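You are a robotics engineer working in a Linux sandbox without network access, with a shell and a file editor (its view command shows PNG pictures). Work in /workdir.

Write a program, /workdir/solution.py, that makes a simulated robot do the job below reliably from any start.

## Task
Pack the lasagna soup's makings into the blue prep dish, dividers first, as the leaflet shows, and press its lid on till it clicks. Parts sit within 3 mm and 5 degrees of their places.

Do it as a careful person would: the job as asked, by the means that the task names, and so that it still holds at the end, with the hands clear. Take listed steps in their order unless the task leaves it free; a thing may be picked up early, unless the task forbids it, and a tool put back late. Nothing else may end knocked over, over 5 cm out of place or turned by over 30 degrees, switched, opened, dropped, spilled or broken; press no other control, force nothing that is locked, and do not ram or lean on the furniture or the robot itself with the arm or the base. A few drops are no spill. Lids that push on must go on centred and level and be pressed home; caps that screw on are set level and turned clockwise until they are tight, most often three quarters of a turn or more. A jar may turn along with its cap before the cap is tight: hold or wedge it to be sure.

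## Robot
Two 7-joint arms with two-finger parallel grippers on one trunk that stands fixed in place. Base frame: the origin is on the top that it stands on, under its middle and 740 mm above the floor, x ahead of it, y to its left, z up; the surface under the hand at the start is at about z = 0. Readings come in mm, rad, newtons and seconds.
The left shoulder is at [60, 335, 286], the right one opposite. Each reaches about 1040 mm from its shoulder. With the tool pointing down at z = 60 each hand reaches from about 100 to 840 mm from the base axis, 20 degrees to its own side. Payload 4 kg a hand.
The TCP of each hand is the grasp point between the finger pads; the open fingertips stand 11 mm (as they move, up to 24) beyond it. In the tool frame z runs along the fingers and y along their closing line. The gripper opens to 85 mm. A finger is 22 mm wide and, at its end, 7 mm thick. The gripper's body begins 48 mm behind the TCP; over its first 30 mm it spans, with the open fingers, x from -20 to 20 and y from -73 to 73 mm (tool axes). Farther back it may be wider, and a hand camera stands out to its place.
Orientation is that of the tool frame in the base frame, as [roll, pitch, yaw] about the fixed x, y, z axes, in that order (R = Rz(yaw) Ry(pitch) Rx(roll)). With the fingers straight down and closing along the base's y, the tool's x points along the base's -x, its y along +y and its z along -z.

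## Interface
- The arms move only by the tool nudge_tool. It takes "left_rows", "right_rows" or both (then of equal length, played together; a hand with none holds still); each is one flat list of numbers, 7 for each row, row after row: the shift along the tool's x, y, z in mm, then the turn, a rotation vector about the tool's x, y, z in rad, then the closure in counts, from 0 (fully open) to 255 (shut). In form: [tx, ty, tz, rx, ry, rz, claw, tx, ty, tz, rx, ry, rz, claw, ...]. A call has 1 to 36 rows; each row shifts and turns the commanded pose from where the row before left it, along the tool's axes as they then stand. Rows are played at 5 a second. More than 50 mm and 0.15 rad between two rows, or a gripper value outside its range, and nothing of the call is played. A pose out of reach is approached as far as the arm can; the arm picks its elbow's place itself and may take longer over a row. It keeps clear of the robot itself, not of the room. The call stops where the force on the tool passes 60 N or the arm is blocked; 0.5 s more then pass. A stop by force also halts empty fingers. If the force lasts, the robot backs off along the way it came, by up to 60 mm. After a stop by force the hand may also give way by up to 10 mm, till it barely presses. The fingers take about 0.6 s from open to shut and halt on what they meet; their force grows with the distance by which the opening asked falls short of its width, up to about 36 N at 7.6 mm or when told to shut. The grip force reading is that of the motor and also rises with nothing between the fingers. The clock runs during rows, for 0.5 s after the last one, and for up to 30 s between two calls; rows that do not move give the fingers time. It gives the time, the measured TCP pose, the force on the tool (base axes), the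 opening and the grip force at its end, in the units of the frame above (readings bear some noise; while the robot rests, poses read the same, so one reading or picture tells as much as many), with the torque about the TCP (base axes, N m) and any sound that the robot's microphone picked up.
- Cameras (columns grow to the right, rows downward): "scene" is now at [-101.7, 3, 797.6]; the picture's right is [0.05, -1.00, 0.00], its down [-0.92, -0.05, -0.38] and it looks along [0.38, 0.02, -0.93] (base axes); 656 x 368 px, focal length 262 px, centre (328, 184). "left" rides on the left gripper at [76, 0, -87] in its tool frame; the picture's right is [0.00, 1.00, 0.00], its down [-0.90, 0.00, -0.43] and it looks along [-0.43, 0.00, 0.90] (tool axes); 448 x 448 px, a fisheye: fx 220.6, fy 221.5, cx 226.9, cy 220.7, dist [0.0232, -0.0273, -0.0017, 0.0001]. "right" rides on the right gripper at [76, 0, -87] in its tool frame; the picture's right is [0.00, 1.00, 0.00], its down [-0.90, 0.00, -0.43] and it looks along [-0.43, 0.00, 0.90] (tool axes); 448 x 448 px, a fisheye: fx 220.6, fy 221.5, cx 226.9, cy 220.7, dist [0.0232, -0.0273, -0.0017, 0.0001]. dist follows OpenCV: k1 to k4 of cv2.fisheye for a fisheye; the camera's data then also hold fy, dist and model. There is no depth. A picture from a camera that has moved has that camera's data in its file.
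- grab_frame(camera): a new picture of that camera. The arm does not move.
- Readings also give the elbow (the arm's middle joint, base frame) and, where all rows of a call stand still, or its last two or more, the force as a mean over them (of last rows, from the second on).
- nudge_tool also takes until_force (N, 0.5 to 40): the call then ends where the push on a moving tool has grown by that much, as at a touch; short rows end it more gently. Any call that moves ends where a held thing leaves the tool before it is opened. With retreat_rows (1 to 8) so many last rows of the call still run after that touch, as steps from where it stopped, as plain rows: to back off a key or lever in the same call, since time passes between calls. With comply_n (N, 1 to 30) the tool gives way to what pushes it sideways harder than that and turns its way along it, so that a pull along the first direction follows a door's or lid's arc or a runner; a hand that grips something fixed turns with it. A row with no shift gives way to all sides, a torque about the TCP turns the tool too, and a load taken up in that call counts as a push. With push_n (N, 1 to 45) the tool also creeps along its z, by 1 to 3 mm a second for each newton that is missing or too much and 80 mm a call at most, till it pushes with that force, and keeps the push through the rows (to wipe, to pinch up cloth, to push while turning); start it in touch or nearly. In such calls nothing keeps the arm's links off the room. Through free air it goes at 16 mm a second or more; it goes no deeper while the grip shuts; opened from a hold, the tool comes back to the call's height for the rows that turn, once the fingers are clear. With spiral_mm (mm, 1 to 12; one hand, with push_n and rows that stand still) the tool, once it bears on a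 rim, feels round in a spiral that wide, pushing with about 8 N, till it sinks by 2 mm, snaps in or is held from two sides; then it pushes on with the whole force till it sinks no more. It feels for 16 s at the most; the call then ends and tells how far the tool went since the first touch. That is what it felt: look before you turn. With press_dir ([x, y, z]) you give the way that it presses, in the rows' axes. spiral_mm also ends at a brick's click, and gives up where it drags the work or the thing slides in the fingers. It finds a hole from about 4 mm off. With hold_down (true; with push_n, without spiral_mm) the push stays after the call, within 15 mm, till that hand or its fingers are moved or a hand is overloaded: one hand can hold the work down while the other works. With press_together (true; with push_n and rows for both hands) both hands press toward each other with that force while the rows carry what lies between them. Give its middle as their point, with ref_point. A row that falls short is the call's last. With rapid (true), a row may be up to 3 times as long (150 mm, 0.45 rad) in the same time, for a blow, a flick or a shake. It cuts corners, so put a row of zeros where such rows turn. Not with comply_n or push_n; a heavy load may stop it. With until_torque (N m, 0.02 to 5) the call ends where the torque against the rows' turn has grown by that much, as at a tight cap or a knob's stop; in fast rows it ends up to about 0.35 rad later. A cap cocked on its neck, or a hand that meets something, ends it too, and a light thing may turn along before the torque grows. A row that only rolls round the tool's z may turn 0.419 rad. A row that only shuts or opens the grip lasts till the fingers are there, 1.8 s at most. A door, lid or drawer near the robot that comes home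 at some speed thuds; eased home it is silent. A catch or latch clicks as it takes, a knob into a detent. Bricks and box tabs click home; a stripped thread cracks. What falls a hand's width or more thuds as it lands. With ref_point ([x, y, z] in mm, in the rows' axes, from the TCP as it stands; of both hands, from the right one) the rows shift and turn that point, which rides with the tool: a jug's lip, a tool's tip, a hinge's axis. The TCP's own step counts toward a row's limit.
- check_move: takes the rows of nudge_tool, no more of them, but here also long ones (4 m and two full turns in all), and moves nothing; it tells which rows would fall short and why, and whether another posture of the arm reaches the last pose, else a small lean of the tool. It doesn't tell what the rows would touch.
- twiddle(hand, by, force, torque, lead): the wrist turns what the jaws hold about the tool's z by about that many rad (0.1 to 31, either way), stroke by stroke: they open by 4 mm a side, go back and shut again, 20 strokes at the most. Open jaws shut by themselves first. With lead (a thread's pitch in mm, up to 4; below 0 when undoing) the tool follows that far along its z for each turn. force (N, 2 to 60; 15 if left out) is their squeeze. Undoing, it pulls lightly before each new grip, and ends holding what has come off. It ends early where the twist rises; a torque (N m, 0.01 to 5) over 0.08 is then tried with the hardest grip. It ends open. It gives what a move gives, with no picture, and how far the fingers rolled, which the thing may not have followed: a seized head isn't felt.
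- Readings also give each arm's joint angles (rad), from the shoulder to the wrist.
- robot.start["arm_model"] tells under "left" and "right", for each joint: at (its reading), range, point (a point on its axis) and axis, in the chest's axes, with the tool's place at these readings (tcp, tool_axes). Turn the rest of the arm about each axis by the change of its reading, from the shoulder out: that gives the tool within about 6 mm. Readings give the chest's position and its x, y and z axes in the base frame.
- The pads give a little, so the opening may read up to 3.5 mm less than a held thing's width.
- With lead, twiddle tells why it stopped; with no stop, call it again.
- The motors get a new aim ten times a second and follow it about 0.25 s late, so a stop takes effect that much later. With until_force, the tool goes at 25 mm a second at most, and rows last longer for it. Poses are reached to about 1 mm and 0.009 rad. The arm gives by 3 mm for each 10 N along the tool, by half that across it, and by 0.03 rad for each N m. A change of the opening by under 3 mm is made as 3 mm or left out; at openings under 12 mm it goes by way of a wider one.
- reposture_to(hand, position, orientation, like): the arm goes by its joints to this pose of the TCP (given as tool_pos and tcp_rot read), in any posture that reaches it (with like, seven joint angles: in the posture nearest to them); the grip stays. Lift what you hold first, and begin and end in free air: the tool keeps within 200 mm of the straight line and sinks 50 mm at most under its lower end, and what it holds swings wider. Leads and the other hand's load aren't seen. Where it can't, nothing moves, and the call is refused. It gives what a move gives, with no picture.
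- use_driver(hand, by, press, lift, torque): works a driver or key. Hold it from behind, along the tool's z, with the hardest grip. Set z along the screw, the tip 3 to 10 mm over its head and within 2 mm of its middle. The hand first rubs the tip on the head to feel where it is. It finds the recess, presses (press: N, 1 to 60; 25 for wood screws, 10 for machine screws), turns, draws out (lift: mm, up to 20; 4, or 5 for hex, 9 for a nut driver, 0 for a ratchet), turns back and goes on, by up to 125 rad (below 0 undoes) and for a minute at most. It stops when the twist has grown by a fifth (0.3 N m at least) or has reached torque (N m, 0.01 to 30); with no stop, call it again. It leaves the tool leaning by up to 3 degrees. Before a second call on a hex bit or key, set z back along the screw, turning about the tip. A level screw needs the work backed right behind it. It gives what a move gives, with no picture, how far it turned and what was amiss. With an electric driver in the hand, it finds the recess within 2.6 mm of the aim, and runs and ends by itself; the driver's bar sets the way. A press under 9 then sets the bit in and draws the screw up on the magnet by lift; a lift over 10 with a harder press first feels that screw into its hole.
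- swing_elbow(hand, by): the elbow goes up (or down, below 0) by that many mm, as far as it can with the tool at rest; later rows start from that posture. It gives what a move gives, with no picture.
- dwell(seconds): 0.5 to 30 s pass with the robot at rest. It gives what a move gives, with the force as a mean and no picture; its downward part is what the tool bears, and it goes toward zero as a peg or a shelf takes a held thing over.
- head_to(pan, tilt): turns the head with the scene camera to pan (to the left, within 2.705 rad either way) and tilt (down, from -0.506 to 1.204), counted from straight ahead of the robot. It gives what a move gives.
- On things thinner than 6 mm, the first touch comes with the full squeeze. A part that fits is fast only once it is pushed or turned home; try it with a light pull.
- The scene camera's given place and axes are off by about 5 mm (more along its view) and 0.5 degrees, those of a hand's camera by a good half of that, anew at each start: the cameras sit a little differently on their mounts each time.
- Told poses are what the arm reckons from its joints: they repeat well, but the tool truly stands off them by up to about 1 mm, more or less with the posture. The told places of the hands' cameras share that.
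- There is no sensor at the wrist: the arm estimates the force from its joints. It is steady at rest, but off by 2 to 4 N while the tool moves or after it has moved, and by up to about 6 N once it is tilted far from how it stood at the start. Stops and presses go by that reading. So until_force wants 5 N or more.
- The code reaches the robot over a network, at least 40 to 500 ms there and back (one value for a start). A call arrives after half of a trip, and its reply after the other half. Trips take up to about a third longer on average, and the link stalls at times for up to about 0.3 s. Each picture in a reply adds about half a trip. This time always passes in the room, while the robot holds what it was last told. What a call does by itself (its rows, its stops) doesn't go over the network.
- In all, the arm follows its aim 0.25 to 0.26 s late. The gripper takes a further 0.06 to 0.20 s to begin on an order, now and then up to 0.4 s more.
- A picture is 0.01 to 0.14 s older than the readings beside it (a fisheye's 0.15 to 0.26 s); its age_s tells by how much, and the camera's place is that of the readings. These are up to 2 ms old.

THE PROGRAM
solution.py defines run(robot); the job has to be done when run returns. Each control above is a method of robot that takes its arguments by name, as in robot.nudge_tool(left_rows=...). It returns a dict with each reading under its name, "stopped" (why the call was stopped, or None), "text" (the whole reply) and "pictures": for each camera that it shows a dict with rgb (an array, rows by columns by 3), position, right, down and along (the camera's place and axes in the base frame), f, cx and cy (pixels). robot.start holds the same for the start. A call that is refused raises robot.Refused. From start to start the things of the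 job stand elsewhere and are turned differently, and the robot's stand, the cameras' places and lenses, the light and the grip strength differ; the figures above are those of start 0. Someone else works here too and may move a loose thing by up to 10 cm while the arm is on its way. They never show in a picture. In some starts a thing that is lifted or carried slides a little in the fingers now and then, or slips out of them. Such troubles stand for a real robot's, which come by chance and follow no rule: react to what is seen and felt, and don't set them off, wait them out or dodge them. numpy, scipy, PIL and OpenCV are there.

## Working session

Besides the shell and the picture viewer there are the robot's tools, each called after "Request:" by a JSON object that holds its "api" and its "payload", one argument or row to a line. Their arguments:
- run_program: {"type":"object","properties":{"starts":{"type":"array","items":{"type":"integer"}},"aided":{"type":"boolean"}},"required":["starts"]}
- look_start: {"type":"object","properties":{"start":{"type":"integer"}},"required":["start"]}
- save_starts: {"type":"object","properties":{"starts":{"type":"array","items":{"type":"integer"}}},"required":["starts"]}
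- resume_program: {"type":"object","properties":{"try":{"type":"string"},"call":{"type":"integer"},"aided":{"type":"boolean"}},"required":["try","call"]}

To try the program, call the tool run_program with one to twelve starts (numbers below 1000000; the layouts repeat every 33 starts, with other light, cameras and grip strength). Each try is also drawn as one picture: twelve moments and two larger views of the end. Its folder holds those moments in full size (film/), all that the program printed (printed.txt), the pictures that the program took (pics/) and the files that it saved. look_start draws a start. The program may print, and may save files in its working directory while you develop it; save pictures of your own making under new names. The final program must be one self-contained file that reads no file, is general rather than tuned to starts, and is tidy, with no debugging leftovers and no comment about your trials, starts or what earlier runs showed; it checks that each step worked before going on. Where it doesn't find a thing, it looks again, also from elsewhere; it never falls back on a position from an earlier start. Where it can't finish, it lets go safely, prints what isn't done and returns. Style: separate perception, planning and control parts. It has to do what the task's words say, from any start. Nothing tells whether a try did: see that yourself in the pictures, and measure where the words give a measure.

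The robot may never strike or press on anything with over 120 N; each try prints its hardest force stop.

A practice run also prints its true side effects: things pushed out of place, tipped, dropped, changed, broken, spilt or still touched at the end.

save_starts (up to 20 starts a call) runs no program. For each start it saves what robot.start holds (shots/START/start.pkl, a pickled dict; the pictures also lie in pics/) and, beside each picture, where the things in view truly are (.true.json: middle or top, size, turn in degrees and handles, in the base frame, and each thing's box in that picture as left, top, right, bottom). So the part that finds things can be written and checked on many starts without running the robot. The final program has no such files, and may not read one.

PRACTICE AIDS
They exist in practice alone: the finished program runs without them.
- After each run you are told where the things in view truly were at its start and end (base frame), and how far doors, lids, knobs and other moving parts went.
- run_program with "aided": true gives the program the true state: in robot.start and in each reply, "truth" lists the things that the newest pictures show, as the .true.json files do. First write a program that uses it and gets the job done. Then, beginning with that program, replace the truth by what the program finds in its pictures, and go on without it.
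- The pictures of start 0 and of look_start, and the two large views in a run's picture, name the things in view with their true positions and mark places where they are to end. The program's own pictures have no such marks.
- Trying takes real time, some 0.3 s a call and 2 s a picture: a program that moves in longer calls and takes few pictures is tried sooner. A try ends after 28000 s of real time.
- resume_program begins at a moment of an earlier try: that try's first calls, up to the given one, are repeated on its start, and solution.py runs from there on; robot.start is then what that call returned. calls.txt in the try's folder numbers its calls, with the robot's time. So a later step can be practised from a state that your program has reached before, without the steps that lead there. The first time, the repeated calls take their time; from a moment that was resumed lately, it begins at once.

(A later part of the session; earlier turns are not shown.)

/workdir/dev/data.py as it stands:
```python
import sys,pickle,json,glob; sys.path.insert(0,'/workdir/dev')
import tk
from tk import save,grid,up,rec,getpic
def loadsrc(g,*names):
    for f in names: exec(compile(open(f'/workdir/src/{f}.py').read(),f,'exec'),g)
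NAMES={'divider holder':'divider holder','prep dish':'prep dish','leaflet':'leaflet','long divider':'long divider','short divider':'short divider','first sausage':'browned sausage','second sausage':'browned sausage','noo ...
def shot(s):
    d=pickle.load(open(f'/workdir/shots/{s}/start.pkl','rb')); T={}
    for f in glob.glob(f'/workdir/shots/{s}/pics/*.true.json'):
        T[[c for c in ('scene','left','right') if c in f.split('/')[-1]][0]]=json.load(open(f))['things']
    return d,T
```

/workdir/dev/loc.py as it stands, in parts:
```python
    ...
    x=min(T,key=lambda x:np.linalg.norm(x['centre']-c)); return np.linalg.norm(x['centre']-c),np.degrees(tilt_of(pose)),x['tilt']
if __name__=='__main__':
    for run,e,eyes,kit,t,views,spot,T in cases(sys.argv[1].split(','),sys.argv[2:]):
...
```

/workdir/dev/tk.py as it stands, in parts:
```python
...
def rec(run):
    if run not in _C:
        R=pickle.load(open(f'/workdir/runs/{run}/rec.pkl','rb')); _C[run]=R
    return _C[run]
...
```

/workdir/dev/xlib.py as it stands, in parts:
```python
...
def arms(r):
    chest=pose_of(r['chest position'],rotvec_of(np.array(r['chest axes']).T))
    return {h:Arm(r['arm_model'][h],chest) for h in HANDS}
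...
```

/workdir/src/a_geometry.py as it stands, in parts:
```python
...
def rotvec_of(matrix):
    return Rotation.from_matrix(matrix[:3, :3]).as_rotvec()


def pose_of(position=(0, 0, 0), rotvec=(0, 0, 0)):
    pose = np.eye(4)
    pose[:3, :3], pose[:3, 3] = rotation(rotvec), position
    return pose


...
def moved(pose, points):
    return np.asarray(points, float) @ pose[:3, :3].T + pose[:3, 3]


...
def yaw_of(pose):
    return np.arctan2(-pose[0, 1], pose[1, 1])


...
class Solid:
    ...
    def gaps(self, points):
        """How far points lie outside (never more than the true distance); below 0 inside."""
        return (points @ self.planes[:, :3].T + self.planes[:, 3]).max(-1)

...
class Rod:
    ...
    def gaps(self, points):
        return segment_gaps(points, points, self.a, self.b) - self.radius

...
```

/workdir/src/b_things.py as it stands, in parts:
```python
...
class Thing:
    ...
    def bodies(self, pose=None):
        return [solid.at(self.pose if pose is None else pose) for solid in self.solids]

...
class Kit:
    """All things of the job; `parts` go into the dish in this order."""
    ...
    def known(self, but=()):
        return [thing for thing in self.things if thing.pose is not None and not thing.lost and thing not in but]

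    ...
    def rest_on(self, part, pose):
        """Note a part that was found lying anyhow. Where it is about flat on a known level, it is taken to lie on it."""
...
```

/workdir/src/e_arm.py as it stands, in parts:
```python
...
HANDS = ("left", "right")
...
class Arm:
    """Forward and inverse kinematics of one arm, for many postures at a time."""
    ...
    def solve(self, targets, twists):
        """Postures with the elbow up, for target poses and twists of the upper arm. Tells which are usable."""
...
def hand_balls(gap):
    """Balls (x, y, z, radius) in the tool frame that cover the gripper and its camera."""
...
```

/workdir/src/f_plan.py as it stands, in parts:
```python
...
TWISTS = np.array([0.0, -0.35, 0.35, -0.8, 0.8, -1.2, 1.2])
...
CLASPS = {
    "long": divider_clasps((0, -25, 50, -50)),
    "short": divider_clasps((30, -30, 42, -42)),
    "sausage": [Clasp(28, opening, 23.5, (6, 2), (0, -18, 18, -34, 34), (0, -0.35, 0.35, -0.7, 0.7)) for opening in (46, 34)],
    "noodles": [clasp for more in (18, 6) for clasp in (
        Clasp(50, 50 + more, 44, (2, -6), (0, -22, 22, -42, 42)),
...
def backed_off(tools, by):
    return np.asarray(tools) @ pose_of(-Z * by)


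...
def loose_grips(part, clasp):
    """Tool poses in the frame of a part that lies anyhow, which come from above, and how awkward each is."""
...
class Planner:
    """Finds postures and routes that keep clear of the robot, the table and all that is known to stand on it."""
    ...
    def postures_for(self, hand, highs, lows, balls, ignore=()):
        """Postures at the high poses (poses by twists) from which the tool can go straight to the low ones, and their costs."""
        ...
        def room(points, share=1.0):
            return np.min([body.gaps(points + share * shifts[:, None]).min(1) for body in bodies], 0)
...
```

```bash
cd /workdir; sed -n 28,122p src/f_plan.py; cat src/e_arm.py src/g_control.py
```

```text
HANDLING = {
    "long": Handling(4, 30, 0, 26, (0, -25, 50, -50)),
    "short": Handling(4, 30, 0, 28, (30, -30, 42, -42)),
    "sausage": Handling(25, 39, 21, 17.3, lowest_tips=RIM + 1, pitches=(0.0,), slope=0.1),
    "noodles": Handling(50, 68, 44, 16, (0, -20, 20), lowest_tips=RIM - 4.5),
    "onion": Handling(54.5, 72, 50, 32),
    "spinach": Handling(54.5, 72, 50, 32),
    "lid": Handling(KNOB, 56, 0, LID_TOP + 3)}


@dataclass(frozen=True)
class Clasp:
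    """A way to take a thing that lies anyhow: towards its middle, from the sides that rolls, spins and pitches give."""
    width: float
    opening: float
    squeeze: float
    depths: tuple  # how far the fingertips go beyond its middle
    offsets: tuple = (0.0,)
    rolls: tuple = (0.0,)
    pitches: tuple = (0.0, -0.3, 0.3, -0.6, 0.6)
    spins: tuple = (0.0, np.pi)


def divider_clasps(offsets):
    return [Clasp(4, 30, 0, (-3,), offsets, (0, np.pi)),
            *(Clasp(48, opening, 43, (1.4,), (40, -40, 15, -15, 60, -60), (-np.pi / 2, np.pi / 2), (0,)) for opening in (64, 55))]


ALL_ROUND = tuple(np.arange(8) * np.pi / 4)
ANY_PITCH = tuple(np.arange(-3, 3.1, 0.3))
TUB_CLASPS = [Clasp(53.5, opening, 47.5, (6, -6), pitches=ANY_PITCH, spins=ALL_ROUND) for opening in (72, 60)] \
    + [Clasp(42, opening, 36, (-6, -14), rolls=(np.pi / 2,), pitches=ANY_PITCH) for opening in (58, 49)]
CLASPS = {
    "long": divider_clasps((0, -25, 50, -50)),
    "short": divider_clasps((30, -30, 42, -42)),
    "sausage": [Clasp(28, opening, 23.5, (6, 2), (0, -18, 18, -34, 34), (0, -0.35, 0.35, -0.7, 0.7)) for opening in (46, 34)],
    "noodles": [clasp for more in (18, 6) for clasp in (
        Clasp(50, 50 + more, 44, (2, -6), (0, -22, 22, -42, 42)),
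        Clasp(26, 26 + more, 20, (-6, -14), (0, -22, 22, -42, 42), (-np.pi / 2, np.pi / 2)))],
    "onion": TUB_CLASPS,
    "spinach": TUB_CLASPS,
    "lid": [Clasp(KNOB, 56, 0, (0,), pitches=(0, -0.25, 0.25), spins=ALL_ROUND)]}


@dataclass
class Plan:
    """One way to take a part for the dish."""
    hand: str
    grip: np.ndarray  # the tool's pose in the part's frame
    source: np.ndarray  # the part's pose, turned as the grip needs it
    posture: np.ndarray  # the arm's, over it at carrying height
    opening: float


def lean_of(tool):
    """The angle between the tool's z and straight down."""
    return np.arccos(np.clip(-tool[..., 2, 2], -1, 1))


def overhead(tools):
    """Tool poses raised to carrying height."""
    return np.array([at_height(tool, max(tool[2, 3], CARRY)) for tool in tools])


def backed_off(tools, by):
    return np.asarray(tools) @ pose_of(-Z * by)


def places_for(part):
    """A part's pose in the dish, in each of the ways round that serve."""
    return [part.place @ flat_pose(0, 0, 0, turn) for turn in np.arange(0, 6, part.period or HALF_TURN)]


def grips_for(part):
    """Tool poses in the part's frame, and how awkward each is."""
    handling, grips, costs = HANDLING[part.shape], [], []
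    flips = (0.0, np.pi) if part.period == FULL_TURN else (0.0,)
    for offset, pitch, flip in itertools.product(handling.offsets, handling.pitches, flips):
        tips = handling.tips + (11 * abs(np.sin(pitch)) if part.shape == "lid" else 0)
        grips.append(tool_pose((offset, 0, tips), flip, pitch) @ pose_of(-Z * fingertip(handling.width)))
        costs.append(abs(offset) / 60 + 6 * abs(pitch) + (0.4 if pitch else 0))
    return np.array(grips), np.array(costs)


def loose_grips(part, clasp):
    """Tool poses in the frame of a part that lies anyhow, which come from above, and how awkward each is."""
    grips, costs, lowest = [], [], moved(part.pose, part.corners)[:, 2].min()
    tips = box_points((-11, 11), np.array([-1, 1]) * (clasp.width / 2 + 7), [fingertip(clasp.width)])
    for depth, offset, roll, pitch, spin in itertools.product(clasp.depths, clasp.offsets, clasp.rolls, clasp.pitches, clasp.spins):
        grip = part.middle @ pose_of(rotvec=X * roll) @ tool_pose((offset, 0, 0), spin, pitch) @ pose_of(Z * (depth - tips[0, 2]))
        if lean_of(part.pose @ grip) < 1.05 and moved(part.pose @ grip, tips)[:, 2].min() > lowest:
            grips.append(grip)
            costs.append(2 * lean_of(part.pose @ grip) + 2.5 * max(lean_of(grip) - 0.6, 0)
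                         + clasp.depths.index(depth) + 0.3 * clasp.offsets.index(offset))
    return np.array(grips).reshape(-1, 4, 4), np.array(costs)

# ======================================================================================================
# Planning: the arms' kinematics
# ======================================================================================================

HANDS = ("left", "right")
TOOL_DOWN = np.diag([-1.0, 1.0, -1.0, 1.0])
WRIST = 309.5  # from the TCP back to the wrist's middle
OPEN = 85.0
TRUNK = [Rod((0, 0, 0), (5, 0, 130), 52), Rod((-10, 0, 130), (-105, 0, 760), 35), Rod((-115, -40, 805), (-115, 40, 805), 60)]


def other(hand):
    return HANDS[hand == "left"]


def tool_pose(position, yaw=0.0, pitch=0.0, roll=0.0):
    """The tool pointing down and closing across `yaw`, its camera towards -x; it leans to -x by pitch, -y by roll."""
    return pose_of(position, Z * yaw) @ pose_of(rotvec=X * roll) @ pose_of(rotvec=-Y * pitch) @ TOOL_DOWN


def turns(axis, angles):
    """Rotation matrices about one axis, for many angles."""
    cross = np.cross(np.eye(3), axis)
    return np.eye(3) + np.sin(angles)[:, None, None] * cross + (1 - np.cos(angles))[:, None, None] * (cross @ cross)


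class Arm:
    """Forward and inverse kinematics of one arm, for many postures at a time."""

    def __init__(self, model, chest):
        self.at, self.limits = np.array(model["at"]), np.array(model["range"])
        self.points = moved(chest, model["point"])
        self.axes = unit(np.array(model["axis"]) @ chest[:3, :3].T)
        self.tool = chest @ pose_of(model["tcp"], rotvec_of(np.array(model["tool_axes"]).T))
        self.shoulder = self.points[1]
        self.pedestal = Rod(self.points[0] * [1, 1, 0], self.shoulder, 52)

    def forward(self, postures):
        """The tool's poses, and each joint's point and axis."""
        postures = np.atleast_2d(postures)
        turn, shift = np.tile(np.eye(3), (len(postures), 1, 1)), np.zeros((len(postures), 3))
        points, axes = [], []
        for point, axis, angles in zip(self.points, self.axes, (postures - self.at).T):
            points.append(turn @ point + shift)
            axes.append(turn @ axis)
            turn = turn @ turns(axis, angles)
            shift = points[-1] - turn @ point
        tools = np.tile(np.eye(4), (len(postures), 1, 1))
        tools[:, :3, :3], tools[:, :3, 3] = turn @ self.tool[:3, :3], turn @ self.tool[:3, 3] + shift
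        return tools, np.stack(points, 1), np.stack(axes, 1)

    def refine(self, postures, targets, rounds=8):
        """Move the postures to the target poses, leaving the upper arm's twist as it is. Tells which arrived."""
        postures = np.array(postures, float)
        for _ in range(rounds):
            tools, points, axes = self.forward(postures)
            twist = Rotation.from_matrix(targets[:, :3, :3] @ tools[:, :3, :3].transpose(0, 2, 1)).as_rotvec()
            miss = np.hstack([(targets - tools)[:, :3, 3] / 300, twist])
            jac = np.concatenate([np.cross(axes, tools[:, None, :3, 3] - points) / 300, axes], 2)
            jac[:, 2] = 0
            step = (jac @ np.linalg.solve(jac.transpose(0, 2, 1) @ jac + 1e-4 * np.eye(6), miss[..., None]))[..., 0]
            postures += step / np.maximum(np.abs(step).max(1, keepdims=True) / 0.6, 1)
        return postures, np.linalg.norm(miss, axis=1) < 3e-3

    def solve(self, targets, twists):
        """Postures with the elbow up, for target poses and twists of the upper arm. Tells which are usable."""
        postures = np.tile([0.0, 0.6, 0.0, 1.5, 0.0, 1.04, 0.0], (len(targets), 1))
        postures[:, 2] = twists
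        _, points, _ = self.forward(postures)
        have, want = points[:, 5] - self.shoulder, targets[:, :3, 3] - WRIST * targets[:, :3, 2] - self.shoulder
        postures[:, 0] = wrap(np.arctan2(want[:, 1], want[:, 0]) - np.arctan2(have[:, 1], have[:, 0])) * self.axes[0, 2]
        tools, _, axes = self.forward(postures)
        now, then = tools[:, :3, 1], targets[:, :3, 1]
        postures[:, 6] = np.arctan2((np.cross(now, then) * axes[:, 6]).sum(1), (now * then).sum(1))
        postures, arrived = self.refine(postures, targets, 12)
        postures = wrap(postures)
        return postures, arrived & (self.play(postures) > 0)

    def play(self, postures):
        """How far the postures stay from the nearest end of a joint."""
        return np.minimum(postures - self.limits[:, 0], self.limits[:, 1] - postures).min(-1)


def fingertip(gap):
    """How far the fingertips stand beyond the TCP at an opening."""
    return np.sqrt(57.5 ** 2 - (gap / 2 - 5.5) ** 2) - 33


def hand_balls(gap):
    """Balls (x, y, z, radius) in the tool frame that cover the gripper and its camera."""
    side, tip = gap / 2, fingertip(gap)
    half = [(x, side + 4.5, tip - 5, 6) for x in (-5, 5)] \
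        + [(x, side + 6.5, tip - back, 7.5) for x in (-4, 4) for back in (16, 29)] \
        + [(0, side + 12, tip - 56, 20), (0, 50, -62, 24), (55, 26, -152, 27)]
    middle = [(0, 0, -72, 38), (0, 0, -115, 46), (80, 0, -100, 26), (52, 0, -120, 22), (-38, 0, -100, 24)]
    return np.vstack([half, np.array(half) * [1, -1, 1, 1], middle])


def links(joints):
    """The upper arm, the forearm and the wrist as (from, to, radius), given the joints' points."""
    return [(joints[..., a, :], joints[..., b, :], radius) for a, b, radius in ((1, 3, 58), (3, 5, 52), (5, 6, 48))]


def gripper_solids(gap):
    """The parts of the gripper that its own camera sees, in the tool frame."""
    side, tip = gap / 2, fingertip(gap)
    pad = np.vstack([box_points((-11, 11), (side, side + 7), (tip - 38, tip)), box_points((-9, 9), [side + 13], (tip - 38, tip - 9))])
    inner = np.vstack([box_points((-18, 18), (side + 3, side + 16), [tip - 40]), box_points((-19, 19), (5, 20), [-85])])
    outer = np.vstack([box_points((-14, 14), (side + 8, side + 33), [tip - 43]), box_points((-19, 19), (20, 72), [-85])])
    return [Solid(points * [1, way, 1]) for points in (pad, inner, outer) for way in (1, -1)] \
        + [Solid(box_points((-30, 30), (-40, 40), (-130, -59.5)))]

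# ======================================================================================================
# Control
# ======================================================================================================

TOUCH, FIRM = 10.0, 16.0  # newtons


class Setback(Exception):
    """A step did not work out, but another try may."""


class Moved(Setback):
    """A thing is not where it was seen."""


class Unfinished(Exception):
    """The job cannot go on."""


class Body:
    """Drives the robot and keeps its latest readings."""

    def __init__(self, robot):
        self.robot, self.readings, self.heard = robot, robot.start, []
        chest = pose_of(robot.start["chest position"], rotvec_of(np.array(robot.start["chest axes"]).T))
        self.arms = {hand: Arm(robot.start["arm_model"][hand], chest) for hand in HANDS}
        self.aim = {hand: self.tool(hand) for hand in HANDS}
        self.opening = {hand: min(self.gap(hand), OPEN) for hand in HANDS}

    def tool(self, hand):
        turn = Rotation.from_euler("xyz", self.readings[f"{hand}_tcp_rot"]).as_rotvec()
        return pose_of(self.readings[f"{hand}_tool_pos"], turn)

    def posture(self, hand):
        return np.array(self.readings[f"{hand}_joint angles"])

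    def gap(self, hand):
        return self.readings[f"{hand}_finger_gap"]

    def picture(self, camera):
        return self.robot.grab_frame(camera=camera)["pictures"][camera]

    def note(self, readings):
        """Keep a call's readings; tells whether the call ran to its end."""
        self.readings = readings
        if readings.get("heard"):
            self.heard.append(str(readings["heard"]))
        return not readings["stopped"] and not any("out of reach" in key for key in readings)

    def turn_head(self, pan, tilt):
        self.note(self.robot.head_to(pan=pan, tilt=tilt))

    def rows(self, hand, target, step):
        """Rows along the straight line from the commanded pose to the target, and one to come to rest."""
        start, claw = self.aim[hand], 255 - 3 * self.opening[hand]
        shift, turn = (target - start)[:3, 3], rotvec_of(inverse(start) @ target)
        count = int(np.clip(np.ceil(max(np.linalg.norm(shift) / step, np.linalg.norm(turn) / 0.1)), 1, 35))
        rows = [[*(start[:3, :3] @ rotation(turn * k / count)).T @ shift / count, *turn / count, claw]
                for k in range(count)] + [[0, 0, 0, 0, 0, 0, claw]]
        return {f"{hand}_rows": [float(value) for row in rows for value in row]}

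    def still(self, hand, count):
        return {f"{hand}_rows": [0, 0, 0, 0, 0, 0, float(255 - 3 * self.opening[hand])] * count}

    def can_reach(self, hand, target):
        return not any("fall short" in key for key in self.robot.check_move(**self.rows(hand, target, 10)))

    def line(self, hand, target, step=20.0, **options):
        """Move the tool straight to a pose; tells whether it got there."""
        done = self.note(self.robot.nudge_tool(**self.rows(hand, target, step), **options))
        distance, angle = apart(self.tool(hand), target)
        pressed = np.linalg.norm(self.readings[f"{hand}_contact_force"]) > 6
        self.aim[hand] = target if done and (pressed or distance < 1.6 and angle < 0.015) else self.tool(hand)
        return done

    def feel(self, hand, target, force=TOUCH):
        """Move towards a pose till something is touched. The force is only estimated, so a touch has to repeat."""
        last = None
        for _ in range(5):
            if self.line(hand, target, 5.0, until_force=force):
                return True
            if last is not None and apart(self.tool(hand), last)[0] < 2:
                break
            last = self.tool(hand)
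        return False

    def press(self, hand, force):
        """Bear straight down with a force for a while, then ease off."""
        down = (self.aim[hand][:3, :3].T @ -Z).tolist()
        for push, count in ((force, 12), (2.0, 5)):
            self.note(self.robot.nudge_tool(**self.still(hand, count), push_n=push, press_dir=down))
        self.aim[hand] = self.tool(hand)

    def rise(self, hand, height):
        if self.aim[hand][2, 3] < height - 1:
            self.line(hand, at_height(self.aim[hand], height), 14.0)

    def grip(self, hand, opening):
        if opening != self.opening[hand]:
            self.opening[hand] = opening
            self.note(self.robot.nudge_tool(**self.still(hand, 2)))

    def swing(self, hand, posture):
        """Go to a posture by the joints; False where the robot refuses."""
        pose = self.arms[hand].forward(posture)[0][0]
        try:
            done = self.note(self.robot.reposture_to(
                hand=hand, position=pose[:3, 3].tolist(), like=posture.tolist(),
                orientation=Rotation.from_matrix(pose[:3, :3]).as_euler("xyz").tolist()))
        except self.robot.Refused:
            return False
        self.aim[hand] = pose if done else self.tool(hand)
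        if not done:
            raise Setback(f"the {hand} arm was stopped on its way")
        return True

    def settle(self):
        self.note(self.robot.dwell(seconds=0.5))
```

```bash
cd /workdir; cat dev/rec.py dev/ds.py dev/pv.py; ls runs | tail -12; cat runs/042_start42/printed.txt | head -60
```

```text
# ---------------- development recorder
import pickle,time,traceback
np.set_printoptions(precision=2,suppress=True,linewidth=170)
NAMES={'divider holder':'divider holder','prep dish':'prep dish','leaflet':'leaflet','long divider':'long divider','short divider':'short divider','first sausage':'browned sausage','second sausage':'browned sausage','noodle bundle':'lasagna noodle bundle','onion tub':'onion tub','spinach tub':'spinach tub','lid':'dish lid'}
class Rec:
    def __init__(s,robot): s._r=robot; s.start=robot.start; s.Refused=robot.Refused; s.calls=[]; s.events=[]; s.truth=robot.start.get('truth',[]); s.pics=[]; s.all={}; s.job=None
    def __getattr__(s,n):
        f=getattr(s._r,n)
        def g(**kw):
            try: r=f(**kw)
            except s.Refused as e: print('   refused',n,str(e)[:100]); s.calls.append((n,kw,{'refused':str(e)})); raise
            if 'truth' in r: s.truth=r['truth']
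            s.calls.append((n,kw,{k:v for k,v in r.items() if k not in('pictures','text')}))
            if r.get('heard') and r['heard']!='snap': print('   heard',r['heard'],'call',len(s.calls))
            for k in r:
                if 'out of reach' in k or 'fall short' in k: print('  ',k,str(r[k])[:160])
            if n=='grab_frame':
                p=dict(r['pictures'][kw['camera']]); p['png']=cv2.imencode('.png',p.pop('rgb'))[1]
                J=s.job
                s.pics.append(dict(camera=kw['camera'],pic=p,truth=r.get('truth'),call=len(s.calls),readings={k:v for k,v in J.body.readings.items() if k not in('pictures','text','truth','arm_model')},
                    kit={t.name:(None if t.pose is None else t.pose.copy(),t.packed) for t in J.kit.things},load=None if J.load is None else (J.load.part.name,J.load.hand,J.load.grip.copy())))
            return r
        return g
    def dump(s):
        pickle.dump(dict(start=s.start,calls=s.calls,pics=s.pics,events=s.events),open('rec.pkl','wb'))
def true_poses(truth,thing):
    return [(flat_pose(t['centre'][0],t['centre'][1],t['centre'][2]-thing.size[2]/2,np.radians(t['yaw'])),t) for t in truth or [] if t['name']==NAMES[thing.name]]
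_run=run
_init=Job.__init__
def run(robot):
    global REC
    REC=Rec(robot)
    def init(self,r): REC.job=self; _init(self,r)
    Job.__init__=init
    t0=time.process_time()
    try: _run(REC)
    except Exception: print(traceback.format_exc()[-500:])
    finally:
        verdict(); print('cpu',round(time.process_time()-t0),'pics',len(REC.pics)); REC.dump()
def _log(name):
    f=getattr(Eyes,name)
    def g(self,thing,view,*a,**k):
        r=f(self,thing,view,*a,**k)
        REC.events.append(dict(kind=name,name=getattr(thing,'name',None),pic=len(REC.pics)-1,nv=len(view) if isinstance(view,list) else 1,state={t.name:(None if t.pose is None else t.pose.copy(),t.packed,t.lost,t.sided) for t in self.kit.things},args=[x for x in a if isinstance(x,np.ndarray)],result=r,pose=None if getattr(thing,'pose',None) is None else thing.pose.copy()))
        if r is None or r is False: print('   eyes',name,getattr(thing,'name',''),'->',r,'pic',len(REC.pics)-1)
        return r
    setattr(Eyes,name,g)
for _n in('search','follow','orient','measure','measure_in_dish','measure_grip','locate'): _log(_n)
def verdict():
    T=REC.truth; kit=Kit(); D=true_poses(T,kit.dish)
    if not D: return
    out=[]
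    for t in (*kit.parts,kit.lid):
        tr=true_poses(T,t)
        if not tr: out.append(t.shape+' ?'); continue
        q,x=min(((inverse(D[0][0]@t.place)@q,x) for q,x in tr),key=lambda a:np.linalg.norm(a[0][:3,3]))
        out.append(f"{t.shape[:4]}({q[0,3]:.1f},{q[1,3]:.1f},{x['foot_top_z'][0]-t.place[2,3]:.0f}|{np.degrees(wrap(yaw_of(q),t.period)) if t.period else 0:.0f},{x['tilt']})")
    print('TRUE',*out)
def _say(name,fmt):
    f=getattr(Job,name)
    def g(self,*a,**k):
        print('  >',name,fmt(self,*a,**k),'call',len(REC.calls)); return f(self,*a,**k)
    setattr(Job,name,g)
def where(J,t):
    c=(t.pose@t.middle)[:3,3]; tr=true_poses(REC.truth,t); s=f"{t.name} at {c.round()} tilt {np.degrees(tilt_of(t.pose)):.0f}"
    if tr: x=min((x for _,x in tr),key=lambda x:np.linalg.norm(x['centre']-c)); s+=f" (true {(x['centre']-c).round()} tilt {x['tilt']})"
    d=J.kit.in_dish(t); return s+('' if d is None else f' in dish {d.round()}')
_say('rescue',where); _say('drag',lambda J,t,target,w=0:f"{t.name} by {(inverse(target)@t.pose@t.middle)[:2,3].round(1)} yaw {np.degrees(wrap(yaw_of(inverse(target)@t.pose),np.pi)):.0f} wall {w:.0f}")
_say('square',lambda J:J.load.part.name); _say('hand_over',lambda J:f'{lean_of(J.load.grip):.1f}')
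_rest=Job.find
def _find(self,t):
    _rest(self,t); print('  > found',where(self,t),'pic',len(REC.pics)-1)
Job.find=_find
from s9 import *
from s13 import runs
def replay(pre,kinds,shapes=None):
    """yield run,event,pic,eyes,kit,thing,view,load with the kit as it stood at the picture"""
    for run in runs(pre):
        R=rec(run); b=B(run); kit=Kit(); eyes=None; by={t.name:t for t in kit.things}
        for e in R['events']:
            t=by.get(e['name'])
            if t is None or e['kind'] not in kinds or (shapes and t.shape not in shapes): continue
            if eyes is None: eyes=Eyes(b,kit,R['start']['pictures'])
            p=R['pics'][e['pic']]; b.readings=p['readings']
            for n,(pose,packed) in p['kit'].items(): by[n].pose,by[n].packed=pose,packed
            for f in R['events']:
                if f is e: break
                if f['pic']==e['pic'] and f['kind']=='follow' and f['name']=='prep dish': kit.note(kit.dish,f['pose'])
            load=p['load'] and NS(part=by[p['load'][0]],hand=p['load'][1],grip=p['load'][2])
            yield run,e,p,eyes,kit,t,eyes.view(p['camera'],getpic(p)),load
def true_near(p,t,ref):
    tr=truths(p['truth'],t)
    if not tr: return None,None
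    q,T=min(tr,key=lambda x:apart(x[0],ref)[0]); return t.nearest_alike(q,ref),T
from data import *
import time
loadsrc(globals(),'a_geometry','b_things','c_camera','d_looks','e_arm')
np.set_printoptions(precision=2,suppress=True,linewidth=200)
a=0.445; M0=np.eye(4); M0[:3,:3]=np.column_stack([[0,1,0],[-np.cos(a),0,-np.sin(a)],[-np.sin(a),0,np.cos(a)]]); M0[:3,3]=[76.3,0,-87.3]
RUNS=['018_start0','018_start8']+[f'024_start{s}' for s in range(100,106)]
def toolof(r,h): return pose_of(r[h+'_tool_pos'],Rotation.from_euler('xyz',r[h+'_tcp_rot']).as_rotvec())
def armsof(st):
    chest=pose_of(st['chest position'],rotvec_of(np.array(st['chest axes']).T)); return {h:Arm(st['arm_model'][h],chest) for h in HANDS}
def parts(arms,r,cam):
    out=list(TRUNK[:1])+([] if cam=='scene' else TRUNK[1:])
    for h in HANDS:
        t,j,_=arms[h].forward(np.array(r[h+'_joint angles'])); out+=[arms[h].pedestal]
        if h==cam: out+=[s.at(toolof(r,h)) for s in gripper_solids(r[h+'_finger_gap'])]
        else: out+=[Rod(*l) for l in links(j[0])]+[Rod(j[0,6],t[0,:3,3],50)]
    return out
def truths(T,thing):
    return [(flat_pose(t['centre'][0],t['centre'][1],t['centre'][2]-thing.size[2]/2,np.radians(t['yaw'])),t) for t in T or [] if t['name']==NAMES[thing.name]]
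loadsrc(globals(),'d_eyes')
_M={}
def mounts(run):
    R=rec(run)
    if run not in _M: _M[run]={h:measure_mount(R['start']['pictures'][h],R['start'][h+'_finger_gap']) for h in HANDS},armsof(R['start'])
    return _M[run]
def getview(run,i):
    R=rec(run); p=R['pics'][i]; h=p['camera']; r=p['readings']; mo,arms=mounts(run)
    if h=='scene': return View(getpic(p),None,parts(arms,r,h))
    T=toolof(r,h); return View(getpic(p),T@mo[h],parts(arms,r,h),T)
def overlay(v,outline,pose,bl=(),f=4,reach=2,crop=True,gain=1.):
    im=up(255*(v.rgb*gain/255).clip(0,1)**.8,f).clip(0,255).astype(np.uint8).copy(); U=[]
    for st in outline(moved(inverse(pose),v.eye)):
        ok=v.sees(moved(pose,st.points),bl)
        if not ok.any(): continue
        st=kept(st,ok); fo,n,w=find_edges(v,pose,st,reach); uv=v.project(moved(pose,st.points)); U.append(uv)
        for a,b,k in zip(uv,fo,w):
            cv2.circle(im,tuple(np.int32((a+.5)*f-.5)),1,(255,0,0),-1)
            if k>0: cv2.circle(im,tuple(np.int32((b+.5)*f-.5)),1,(0,255,0),-1)
    if crop and U:
        U=np.vstack(U); lo=np.maximum((U.min(0)-8)*f,0).astype(int); hi=((U.max(0)+8)*f).astype(int); im=im[lo[1]:hi[1],lo[0]:hi[0]]
    return im
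def loadbodies(run,i,kit):
    p=rec(run)['pics'][i]
    if not p['load']: return []
    t=[t for t in kit.things if t.name==p['load'][0]][0]; return t.bodies(toolof(p['readings'],p['load'][1])@inverse(p['load'][2]))
041_start34
041_start35
041_start36
041_start38
041_start39
041_start40
042_start41
042_start42
042_start44
042_start46
042_start47
042_start48
  DROP short divider at dish [109. -12. 138.] call 52
short divider: induced
  > found short divider at [ 260. -139.    2.] tilt 90 (true [-1. -1.  0.] tilt 90) pic 12
  > rescue short divider at [ 260. -139.    2.] tilt 90 (true [-1. -1.  0.] tilt 90) call 67
  > drag short divider by [-3.  9.] yaw 0 wall 0 call 67
short divider: there was no room for the fingers
  > found short divider at [ 262. -150.    2.] tilt 90 (true [-1. -1.  0.] tilt 90) pic 16
  > rescue short divider at [ 262. -150.    2.] tilt 90 (true [-1. -1.  0.] tilt 90) call 88
  > drag short divider by [-0.  0.] yaw 0 wall 0 call 88
short divider: there was no room for the fingers
  > found short divider at [ 262. -150.    2.] tilt 90 (true [-1. -1.  0.] tilt 90) pic 20
  > rescue short divider at [ 262. -150.    2.] tilt 90 (true [-1. -1.  0.] tilt 90) call 109
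  > drag short divider by [ 0. -0.] yaw 0 wall 0 call 109
short divider: there was no room for the fingers
  > found short divider at [ 262. -150.    2.] tilt 90 (true [-0. -1.  0.] tilt 90) pic 24
  > rescue short divider at [ 262. -150.    2.] tilt 90 (true [-0. -1.  0.] tilt 90) call 130
  > drag short divider by [ 0. -0.] yaw 0 wall 0 call 130
short divider: there was no room for the fingers
  > found short divider at [ 262. -150.    2.] tilt 90 (true [-0. -1.  0.] tilt 90) pic 28
  > rescue short divider at [ 262. -150.    2.] tilt 90 (true [-0. -1.  0.] tilt 90) call 151
  > drag short divider by [-0.  0.] yaw 0 wall 0 call 151
short divider: there was no room for the fingers
  > found short divider at [ 263. -151.    2.] tilt 90 (true [-1. -1.  0.] tilt 90) pic 32
  > rescue short divider at [ 263. -151.    2.] tilt 90 (true [-1. -1.  0.] tilt 90) call 172
  > drag short divider by [-0.  0.] yaw 0 wall 0 call 172
short divider: there was no room for the fingers
  > found short divider at [ 262. -152.    2.] tilt 90 (true [-0. -1.  0.] tilt 90) pic 36
  > rescue short divider at [ 262. -152.    2.] tilt 90 (true [-0. -1.  0.] tilt 90) call 193
  > drag short divider by [-0.  0.] yaw 0 wall 0 call 193
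short divider: there was no room for the fingers
  > found short divider at [ 262. -152.    2.] tilt 90 (true [-0. -0.  0.] tilt 90) pic 40
  > rescue short divider at [ 262. -152.    2.] tilt 90 (true [-0. -0.  0.] tilt 90) call 214
  > drag short divider by [-0.  0.] yaw 0 wall 0 call 214
short divider: there was no room for the fingers
  > found short divider at [ 263. -152.    2.] tilt 90 (true [-1. -1.  0.] tilt 90) pic 44
  > rescue short divider at [ 263. -152.    2.] tilt 90 (true [-1. -1.  0.] tilt 90) call 235
  > drag short divider by [ 0. -0.] yaw 0 wall 0 call 235
short divider: there was no room for the fingers
Not finished: too many setbacks with the short divider. Not in place: short divider, first sausage, second sausage, noodle bundle, onion tub, spinach tub, lid.
TRUE long(-1.0,-0.2,0|0,0) shor(19.8,-134.1,-6|0,90) saus(-276.9,56.0,-1|4,0) saus(-276.9,88.0,-1|4,0) nood(-417.8,-8.9,-6|-41,0) onio(-140.5,-388.2,-6|0,0) spin(62.8,278.6,-6|0,0) lid(250.1,332.5,-50|35,0)
cpu 49 pics 45
```

```bash
cd /workdir/dev; cat data.py; cat loc.py; cat > st.py <<'EOF'
from data import *
loadsrc(globals(),'a_geometry','b_things','c_camera','d_looks','d_eyes','e_arm','f_plan')
np.set_printoptions(precision=2,suppress=True,linewidth=200)
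def armsof(st):
    chest=pose_of(st['chest position'],rotvec_of(np.array(st['chest axes']).T)); return {h:Arm(st['arm_model'][h],chest) for h in HANDS}
def state(run,k,kind='locate'):
    """kit and planner right after the k-th event of a kind"""
    R=rec(run); e=[e for e in R['events'] if e['kind']==kind and e['result']][k]; kit=Kit(); by={t.name:t for t in kit.things}
    for n,(pose,packed,lost,sided) in e['state'].items(): t=by[n]; t.pose,t.packed,t.lost,t.sided=pose,packed,lost,sided; t.first_pose=pose
    part=by[e['name']]; kit.rest_on(part,e['result'][1]); r=R['pics'][e['pic']]['readings']
    return kit,part,Planner(armsof(R['start']),kit,lambda h:np.array(r[h+'_joint angles']))
if __name__=='__main__':
    for run,k in(('042_start42',2),('042_start46',2)):
        kit,part,P=state(run,k)
        for t in kit.known(): print(t.name,t.pose[:3,3],np.degrees(yaw_of(t.pose)).round())
        for clasp in CLASPS[part.shape]:
            g,c=loose_grips(part,clasp); picks=part.pose@g
            print(clasp.width,clasp.opening,len(g))
            for p in picks[:12]:
                b=hand_balls(clasp.opening); cen=moved(p,b[:,:3]); room={t.name:min((s.gaps(cen)-b[:,3]).min() for s in t.bodies()) for t in kit.known([part])}
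                n=min(room,key=room.get); print('  ',p[:3,3],'table',(cen[:,2]+4-b[:,3]).min().round(1),n,room[n].round(1),[ (P.postures_for(h,backed_off(p[None],110),p[None],b,[part])[1].min().round(1), P.arms[h].solve(np.repeat(p[None],7,0),TWISTS)[1].sum()) for h in HANDS])
EOF
python st.py
```

```text
import sys,pickle,json,glob; sys.path.insert(0,'/workdir/dev')
import tk
from tk import save,grid,up,rec,getpic
def loadsrc(g,*names):
    for f in names: exec(compile(open(f'/workdir/src/{f}.py').read(),f,'exec'),g)
NAMES={'divider holder':'divider holder','prep dish':'prep dish','leaflet':'leaflet','long divider':'long divider','short divider':'short divider','first sausage':'browned sausage','second sausage':'browned sausage','noodle bundle':'lasagna noodle bundle','onion tub':'onion tub','spinach tub':'spinach tub','lid':'dish lid','divider holder':'divider holder'}
def shot(s):
    d=pickle.load(open(f'/workdir/shots/{s}/start.pkl','rb')); T={}
    for f in glob.glob(f'/workdir/shots/{s}/pics/*.true.json'):
        T[[c for c in ('scene','left','right') if c in f.split('/')[-1]][0]]=json.load(open(f))['things']
    return d,T
from ds import *
loadsrc(globals(),'f_plan')
def cases(pres,shapes=None):
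    for run in [r for pre in pres for r in runs(pre)]:
        R=rec(run); b=B(run); kit=Kit(); eyes=None; by={t.name:t for t in kit.things}
        for e in R['events']:
            t=by.get(e['name'])
            if e['kind']!='locate' or (shapes and t.shape not in shapes): continue
            if eyes is None: eyes=Eyes(b,kit,R['start']['pictures'])
            views=[]
            for p in R['pics'][e['pic']-e.get('nv',3)+1:e['pic']+1]:
                b.readings=p['readings']; views.append(eyes.view(p['camera'],getpic(p)))
            for n,(pose,packed,*r) in e.get('state',p['kit']).items(): by[n].pose,by[n].packed,by[n].lost=pose,packed,bool(r and r[0])
            T=[x for x in p['truth'] if x['name']==NAMES[t.name]]
            yield run,e,eyes,kit,t,views,e['args'][0],T
def miss(t,pose,T):
    c=(pose@t.middle)[:3,3]
    if not T: return 999,0,0
    x=min(T,key=lambda x:np.linalg.norm(x['centre']-c)); return np.linalg.norm(x['centre']-c),np.degrees(tilt_of(pose)),x['tilt']
if __name__=='__main__':
    for run,e,eyes,kit,t,views,spot,T in cases(sys.argv[1].split(','),sys.argv[2:]):
        t0=time.time(); r=eyes.locate(t,views,spot); dt=time.time()-t0
        d=min([np.linalg.norm(np.array(x['centre'])[:2]-spot[:2,3]) for x in T] or [999])
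        if r is None: print(run,e['pic'],t.shape,'off spot %.0f'%d,'None','%.0fs'%dt)
        else: print(run,e['pic'],t.shape,'off spot %.0f'%d,'merit %.2f'%r[0],'err %.1f tilt %.0f/%.0f'%miss(t,r[1],T),'%.0fs'%dt)
leaflet [677.07  90.85   0.  ] -90.0
prep dish [270.75  12.75   0.  ] -100.0
divider holder [ 232. -260.    0.] -59.0
long divider [271.47  13.19   6.  ] -100.0
short divider [ 266.35 -126.33    2.  ] -10.0
first sausage [428. 312.   5.] 83.0
second sausage [476. 304.   5.] 76.0
noodle bundle [308. 464.   0.] 40.0
onion tub [180. 344.   0.] -0.0
spinach tub [484.  64.   0.] -0.0
lid [ 552. -296.    0.] 116.0
4 30 0
48 64 12
   [ 301.34 -157.18   22.04] table 7.0 prep dish -12.0 [(np.float64(inf), np.int64(7)), (np.float64(inf), np.int64(6))]
   [ 301.34 -157.18   22.04] table 7.0 prep dish -12.0 [(np.float64(inf), np.int64(7)), (np.float64(inf), np.int64(7))]
   [ 222.67 -142.68   22.04] table 7.0 prep dish -12.6 [(np.float64(inf), np.int64(7)), (np.float64(inf), np.int64(7))]
   [ 222.67 -142.68   22.04] table 7.0 prep dish -12.6 [(np.float64(inf), np.int64(7)), (np.float64(inf), np.int64(7))]
   [ 276.76 -152.65   22.04] table 7.0 prep dish -12.2 [(np.float64(inf), np.int64(7)), (np.float64(inf), np.int64(6))]
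   [ 276.76 -152.65   22.04] table 7.0 prep dish -12.2 [(np.float64(inf), np.int64(7)), (np.float64(inf), np.int64(7))]
   [ 247.25 -147.21   22.04] table 7.0 prep dish -12.4 [(np.float64(inf), np.int64(7)), (np.float64(inf), np.int64(6))]
   [ 247.25 -147.21   22.04] table 7.0 prep dish -12.4 [(np.float64(inf), np.int64(7)), (np.float64(inf), np.int64(7))]
   [ 321.01 -160.8    22.04] table 7.0 prep dish -11.8 [(np.float64(inf), np.int64(7)), (np.float64(inf), np.int64(6))]
   [ 321.01 -160.8    22.04] table 7.0 prep dish -11.8 [(np.float64(inf), np.int64(7)), (np.float64(inf), np.int64(7))]
   [ 203.   -139.06   22.04] table 7.0 prep dish -12.7 [(np.float64(inf), np.int64(7)), (np.float64(inf), np.int64(3))]
   [ 203.   -139.06   22.04] table 7.0 prep dish -12.7 [(np.float64(inf), np.int64(7)), (np.float64(inf), np.int64(3))]
48 55 12
   [ 301.34 -157.18   22.04] table 4.9 prep dish -7.5 [(np.float64(inf), np.int64(7)), (np.float64(inf), np.int64(6))]
   [ 301.34 -157.18   22.04] table 4.9 prep dish -7.5 [(np.float64(inf), np.int64(7)), (np.float64(inf), np.int64(7))]
   [ 222.67 -142.68   22.04] table 4.9 prep dish -8.1 [(np.float64(inf), np.int64(7)), (np.float64(inf), np.int64(7))]
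   [ 222.67 -142.68   22.04] table 4.9 prep dish -8.1 [(np.float64(inf), np.int64(7)), (np.float64(inf), np.int64(7))]
   [ 276.76 -152.65   22.04] table 4.9 prep dish -7.7 [(np.float64(inf), np.int64(7)), (np.float64(inf), np.int64(6))]
   [ 276.76 -152.65   22.04] table 4.9 prep dish -7.7 [(np.float64(inf), np.int64(7)), (np.float64(inf), np.int64(7))]
   [ 247.25 -147.21   22.04] table 4.9 prep dish -7.9 [(np.float64(inf), np.int64(7)), (np.float64(inf), np.int64(6))]
   [ 247.25 -147.21   22.04] table 4.9 prep dish -7.9 [(np.float64(inf), np.int64(7)), (np.float64(inf), np.int64(7))]
   [ 321.01 -160.8    22.04] table 4.9 prep dish -7.3 [(np.float64(inf), np.int64(7)), (np.float64(inf), np.int64(6))]
   [ 321.01 -160.8    22.04] table 4.9 prep dish -7.3 [(np.float64(inf), np.int64(7)), (np.float64(inf), np.int64(7))]
   [ 203.   -139.06   22.04] table 4.9 prep dish -8.2 [(np.float64(inf), np.int64(7)), (np.float64(inf), np.int64(3))]
   [ 203.   -139.06   22.04] table 4.9 prep dish -8.2 [(np.float64(inf), np.int64(7)), (np.float64(inf), np.int64(3))]
leaflet [681.2  -59.54   0.  ] -91.0
prep dish [325.02 -51.39   0.  ] -67.0
divider holder [ 220. -300.    0.] -125.0
long divider [ 273.15 -316.2     2.  ] -113.0
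short divider [ 200.32 -286.27    6.  ] -125.0
first sausage [532. 320.   5.] 125.0
second sausage [488. 292.   5.] 125.0
noodle bundle [284. 268.   0.] 7.0
onion tub [376. 144.   0.] -0.0
spinach tub [504. 144.   0.] -0.0
lid [ 408. -368.    0.] 84.0
4 30 0
48 64 12
   [ 279.3  -362.44   22.04] table 7.0 divider holder -3.7 [(np.float64(inf), np.int64(7)), (np.float64(inf), np.int64(0))]
   [ 279.3  -362.44   22.04] table 7.0 divider holder -3.7 [(np.float64(inf), np.int64(7)), (np.float64(inf), np.int64(0))]
   [ 311.05 -289.01   22.04] table 7.0 lid -8.0 [(np.float64(inf), np.int64(7)), (np.float64(inf), np.int64(7))]
   [ 311.05 -289.01   22.04] table 7.0 lid -8.0 [(np.float64(inf), np.int64(7)), (np.float64(inf), np.int64(6))]
   [ 289.22 -339.5    22.04] table 7.0 divider holder -7.5 [(np.float64(inf), np.int64(7)), (np.float64(inf), np.int64(0))]
   [ 289.22 -339.5    22.04] table 7.0 divider holder -7.5 [(np.float64(inf), np.int64(7)), (np.float64(inf), np.int64(0))]
   [ 301.13 -311.96   22.04] table 7.0 divider holder -11.4 [(np.float64(inf), np.int64(7)), (np.float64(inf), np.int64(4))]
   [ 301.13 -311.96   22.04] table 7.0 divider holder -11.4 [(np.float64(inf), np.int64(7)), (np.float64(inf), np.int64(4))]
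   [ 271.37 -380.8    22.04] table 7.0 divider holder 0.3 [(np.float64(inf), np.int64(0)), (np.float64(inf), np.int64(0))]
   [ 271.37 -380.8    22.04] table 7.0 divider holder 0.3 [(np.float64(inf), np.int64(0)), (np.float64(inf), np.int64(0))]
   [ 318.98 -270.65   22.04] table 7.0 lid -8.0 [(np.float64(inf), np.int64(7)), (np.float64(inf), np.int64(7))]
   [ 318.98 -270.65   22.04] table 7.0 lid -8.0 [(np.float64(inf), np.int64(7)), (np.float64(inf), np.int64(6))]
48 55 12
   [ 279.3  -362.44   22.04] table 4.9 divider holder 0.8 [(np.float64(inf), np.int64(7)), (np.float64(inf), np.int64(0))]
   [ 279.3  -362.44   22.04] table 4.9 divider holder 0.8 [(np.float64(inf), np.int64(7)), (np.float64(inf), np.int64(0))]
   [ 311.05 -289.01   22.04] table 4.9 lid -10.1 [(np.float64(inf), np.int64(7)), (np.float64(inf), np.int64(7))]
   [ 311.05 -289.01   22.04] table 4.9 lid -10.1 [(np.float64(inf), np.int64(7)), (np.float64(inf), np.int64(6))]
   [ 289.22 -339.5    22.04] table 4.9 divider holder -4.2 [(np.float64(inf), np.int64(7)), (np.float64(inf), np.int64(0))]
   [ 289.22 -339.5    22.04] table 4.9 divider holder -4.2 [(np.float64(inf), np.int64(7)), (np.float64(inf), np.int64(0))]
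   [ 301.13 -311.96   22.04] table 4.9 lid -10.1 [(np.float64(inf), np.int64(7)), (np.float64(inf), np.int64(4))]
   [ 301.13 -311.96   22.04] table 4.9 lid -10.1 [(np.float64(inf), np.int64(7)), (np.float64(inf), np.int64(4))]
   [ 271.37 -380.8    22.04] table 4.9 divider holder 4.7 [(np.float64(inf), np.int64(0)), (np.float64(inf), np.int64(0))]
   [ 271.37 -380.8    22.04] table 4.9 divider holder 4.7 [(np.float64(inf), np.int64(0)), (np.float64(inf), np.int64(0))]
   [ 318.98 -270.65   22.04] table 4.9 lid -10.1 [(np.float64(inf), np.int64(7)), (np.float64(inf), np.int64(7))]
   [ 318.98 -270.65   22.04] table 4.9 lid -10.1 [(np.float64(inf), np.int64(7)), (np.float64(inf), np.int64(6))]
```

```bash
cd /workdir; cat runs/042_start44/printed.txt | head -40;  cat runs/042_start46/printed.txt | head -20; cat runs/042_start47/printed.txt; cat runs/042_start41/printed.txt
```

```text
  DROP long divider at dish [-44. -19. 138.] call 24
long divider: induced
  > found long divider at [177. -57.  37.] tilt 96 (true [ 0. -0. -0.] tilt 94) in dish [-23.   7.  37.] pic 7
  > rescue long divider at [177. -57.  37.] tilt 96 (true [ 0. -0. -0.] tilt 94) in dish [-23.   7.  37.] call 39
long divider: it is not in the fingers
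  > found long divider at [179. -59.  37.] tilt 97 (true [-0. -0. -0.] tilt 95) in dish [-24.   4.  37.] pic 11
  > rescue long divider at [179. -59.  37.] tilt 97 (true [-0. -0. -0.] tilt 95) in dish [-24.   4.  37.] call 60
long divider: it is not in the fingers
  > found long divider at [181. -61.  37.] tilt 99 (true [-0. -0. -0.] tilt 96) in dish [-26.   2.  37.] pic 15
  > rescue long divider at [181. -61.  37.] tilt 99 (true [-0. -0. -0.] tilt 96) in dish [-26.   2.  37.] call 81
long divider: it is not in the fingers
  > found long divider at [183. -62.  38.] tilt 101 (true [-0. -1. -1.] tilt 98) in dish [-27.  -0.  38.] pic 19
  > rescue long divider at [183. -62.  38.] tilt 101 (true [-0. -1. -1.] tilt 98) in dish [-27.  -0.  38.] call 102
long divider: it is not in the fingers
  > found long divider at [187. -64.  38.] tilt 100 (true [-0. -1. -1.] tilt 98) in dish [-28.  -5.  38.] pic 23
  > rescue long divider at [187. -64.  38.] tilt 100 (true [-0. -1. -1.] tilt 98) in dish [-28.  -5.  38.] call 123
long divider: it is not in the fingers
  > found long divider at [192. -68.  39.] tilt 100 (true [-1.  0. -1.] tilt 97) in dish [-30.  -9.  39.] pic 27
  > rescue long divider at [192. -68.  39.] tilt 100 (true [-1.  0. -1.] tilt 97) in dish [-30.  -9.  39.] call 144
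long divider: it is not in the fingers
  > found long divider at [194. -69.  40.] tilt 100 (true [ 0. -0. -2.] tilt 96) in dish [-31. -12.  40.] pic 31
  > rescue long divider at [194. -69.  40.] tilt 100 (true [ 0. -0. -2.] tilt 96) in dish [-31. -12.  40.] call 165
long divider: it is not in the fingers
  > found long divider at [195. -69.  39.] tilt 100 (true [-0. -1. -1.] tilt 96) in dish [-31. -14.  39.] pic 35
  > rescue long divider at [195. -69.  39.] tilt 100 (true [-0. -1. -1.] tilt 96) in dish [-31. -14.  39.] call 186
long divider: it is not in the fingers
  > found long divider at [199. -71.  39.] tilt 98 (true [ 0. -0. -1.] tilt 95) in dish [-32. -17.  39.] pic 39
  > rescue long divider at [199. -71.  39.] tilt 98 (true [ 0. -0. -1.] tilt 95) in dish [-32. -17.  39.] call 207
long divider: it is not in the fingers
Not finished: too many setbacks with the long divider. Not in place: long divider, short divider, first sausage, second sausage, noodle bundle, onion tub, spinach tub, lid.
TRUE long(-32.6,-18.8,0|-18,95) shor(-25.8,292.9,0|-87,0) saus(477.1,-133.3,-1|-8,0) saus(477.1,-101.3,-1|-8,0) nood(203.0,119.2,-6|-73,0) onio(198.5,180.4,-6|0,0) spin(120.6,-134.0,-6|0,0) lid(-263.7,-244.6,-50|21,0)
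cpu 53 pics 40
long divider: it is not in the fingers
  > found long divider at [ 273. -320.   12.] tilt 120 (true [-0.  0.  1.] tilt 119) pic 7
  > rescue long divider at [ 273. -320.   12.] tilt 120 (true [-0.  0.  1.] tilt 119) call 33
  > drag long divider by [-3. 21.] yaw 0 wall 0 call 33
long divider: there was no room for the fingers
  > found long divider at [ 279. -324.    2.] tilt 90 (true [ 0. -1.  0.] tilt 90) pic 11
  > rescue long divider at [ 279. -324.    2.] tilt 90 (true [ 0. -1.  0.] tilt 90) call 54
  > drag long divider by [  6. -15.] yaw 0 wall 0 call 54
long divider: there was no room for the fingers
  > found long divider at [ 295. -326.    2.] tilt 90 (true [-0. -1.  0.] tilt 90) pic 15
  > rescue long divider at [ 295. -326.    2.] tilt 90 (true [-0. -1.  0.] tilt 90) call 76
  > drag long divider by [-9.  0.] yaw 0 wall 0 call 76
long divider: there was no room for the fingers
  > found long divider at [ 293. -334.    2.] tilt 90 (true [ 0. -1.  0.] tilt 90) pic 19
  > rescue long divider at [ 293. -334.    2.] tilt 90 (true [ 0. -1.  0.] tilt 90) call 101
  > drag long divider by [0. 0.] yaw 0 wall 0 call 101
long divider: there was no room for the fingers
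  > found long divider at [ 293. -334.    2.] tilt 90 (true [-0. -1.  0.] tilt 90) pic 23
  > rescue long divider at [ 293. -334.    2.] tilt 90 (true [-0. -1.  0.] tilt 90) call 129
  > drag long divider by [-0.  3.] yaw 0 wall 0 call 129
  DROP short divider at dish [ 30.  30. 135.] call 54
short divider: induced
  > found short divider at [412. 133.  64.] tilt 8 (true [0. 1. 3.] tilt 8) in dish [30.  2. 64.] pic 12
  > rescue short divider at [412. 133.  64.] tilt 8 (true [0. 1. 3.] tilt 8) in dish [30.  2. 64.] call 69
  > hand_over 0.3 call 75
  DROP second sausage at dish [-44.  22. 135.] call 138
second sausage: induced
   eyes locate second sausage -> None pic 31
   eyes locate second sausage -> None pic 35
  > found second sausage at [430. 202.  20.] tilt 0 (true [-1.  1.  0.] tilt 0) in dish [-38.  23.  20.] pic 40
  > drag first sausage by [-0.2 -2.2] yaw -1 wall 0 call 198
  > drag first sausage by [-1.2  3.2] yaw -1 wall 0 call 210
  > drag first sausage by [-2.4  0.7] yaw -1 wall 0 call 222
  > drag second sausage by [-1.2  3.3] yaw -4 wall -7 call 233
  > drag second sausage by [-5.   3.6] yaw -1 wall -0 call 253
  > drag second sausage by [ 0.7 -2.5] yaw -3 wall -0 call 266
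   eyes measure noodle bundle -> None pic 50
  DROP noodle bundle at dish [-147.  -37.  136.] call 306
noodle bundle: induced
  > found noodle bundle at [352. 334.  13.] tilt 0 (true [1. 0. 0.] tilt 0) pic 57
  DROP spinach tub at dish [  5. -81. 136.] call 387
spinach tub: induced
  > found spinach tub at [268. 153.  24.] tilt 84 (true [0. 0. 1.] tilt 83) pic 73
  > rescue spinach tub at [268. 153.  24.] tilt 84 (true [0. 0. 1.] tilt 83) call 402
All is packed and the lid is on.
TRUE long(-1.0,0.0,0|0,0) shor(-0.0,-0.0,0|0,1) saus(-0.2,-0.6,0|0,0) saus(-1.3,-0.6,0|-1,0) nood(-1.3,0.3,0|0,0) onio(-2.3,0.1,0|0,0) spin(1.0,1.3,0|0,0) lid(0.0,0.0,0|0,0)
cpu 51 pics 88
  > square long divider call 30
   eyes measure onion tub -> None pic 32
   heard thud call 236
  DROP lid at dish [-266.  -16.  173.] call 239
lid: induced
  > found lid at [ 393. -271.   16.] tilt 0 (true [-0. -0.  0.] tilt 0) pic 50
All is packed and the lid is on.
TRUE long(-1.3,-0.6,0|0,0) shor(-0.1,0.6,0|0,0) saus(-0.4,-0.5,0|0,0) saus(0.8,-0.5,0|0,0) nood(-0.6,0.1,0|0,0) onio(0.6,-1.0,0|0,0) spin(-0.1,0.4,0|0,0) lid(0.0,0.0,0|0,0)
cpu 31 pics 56
```

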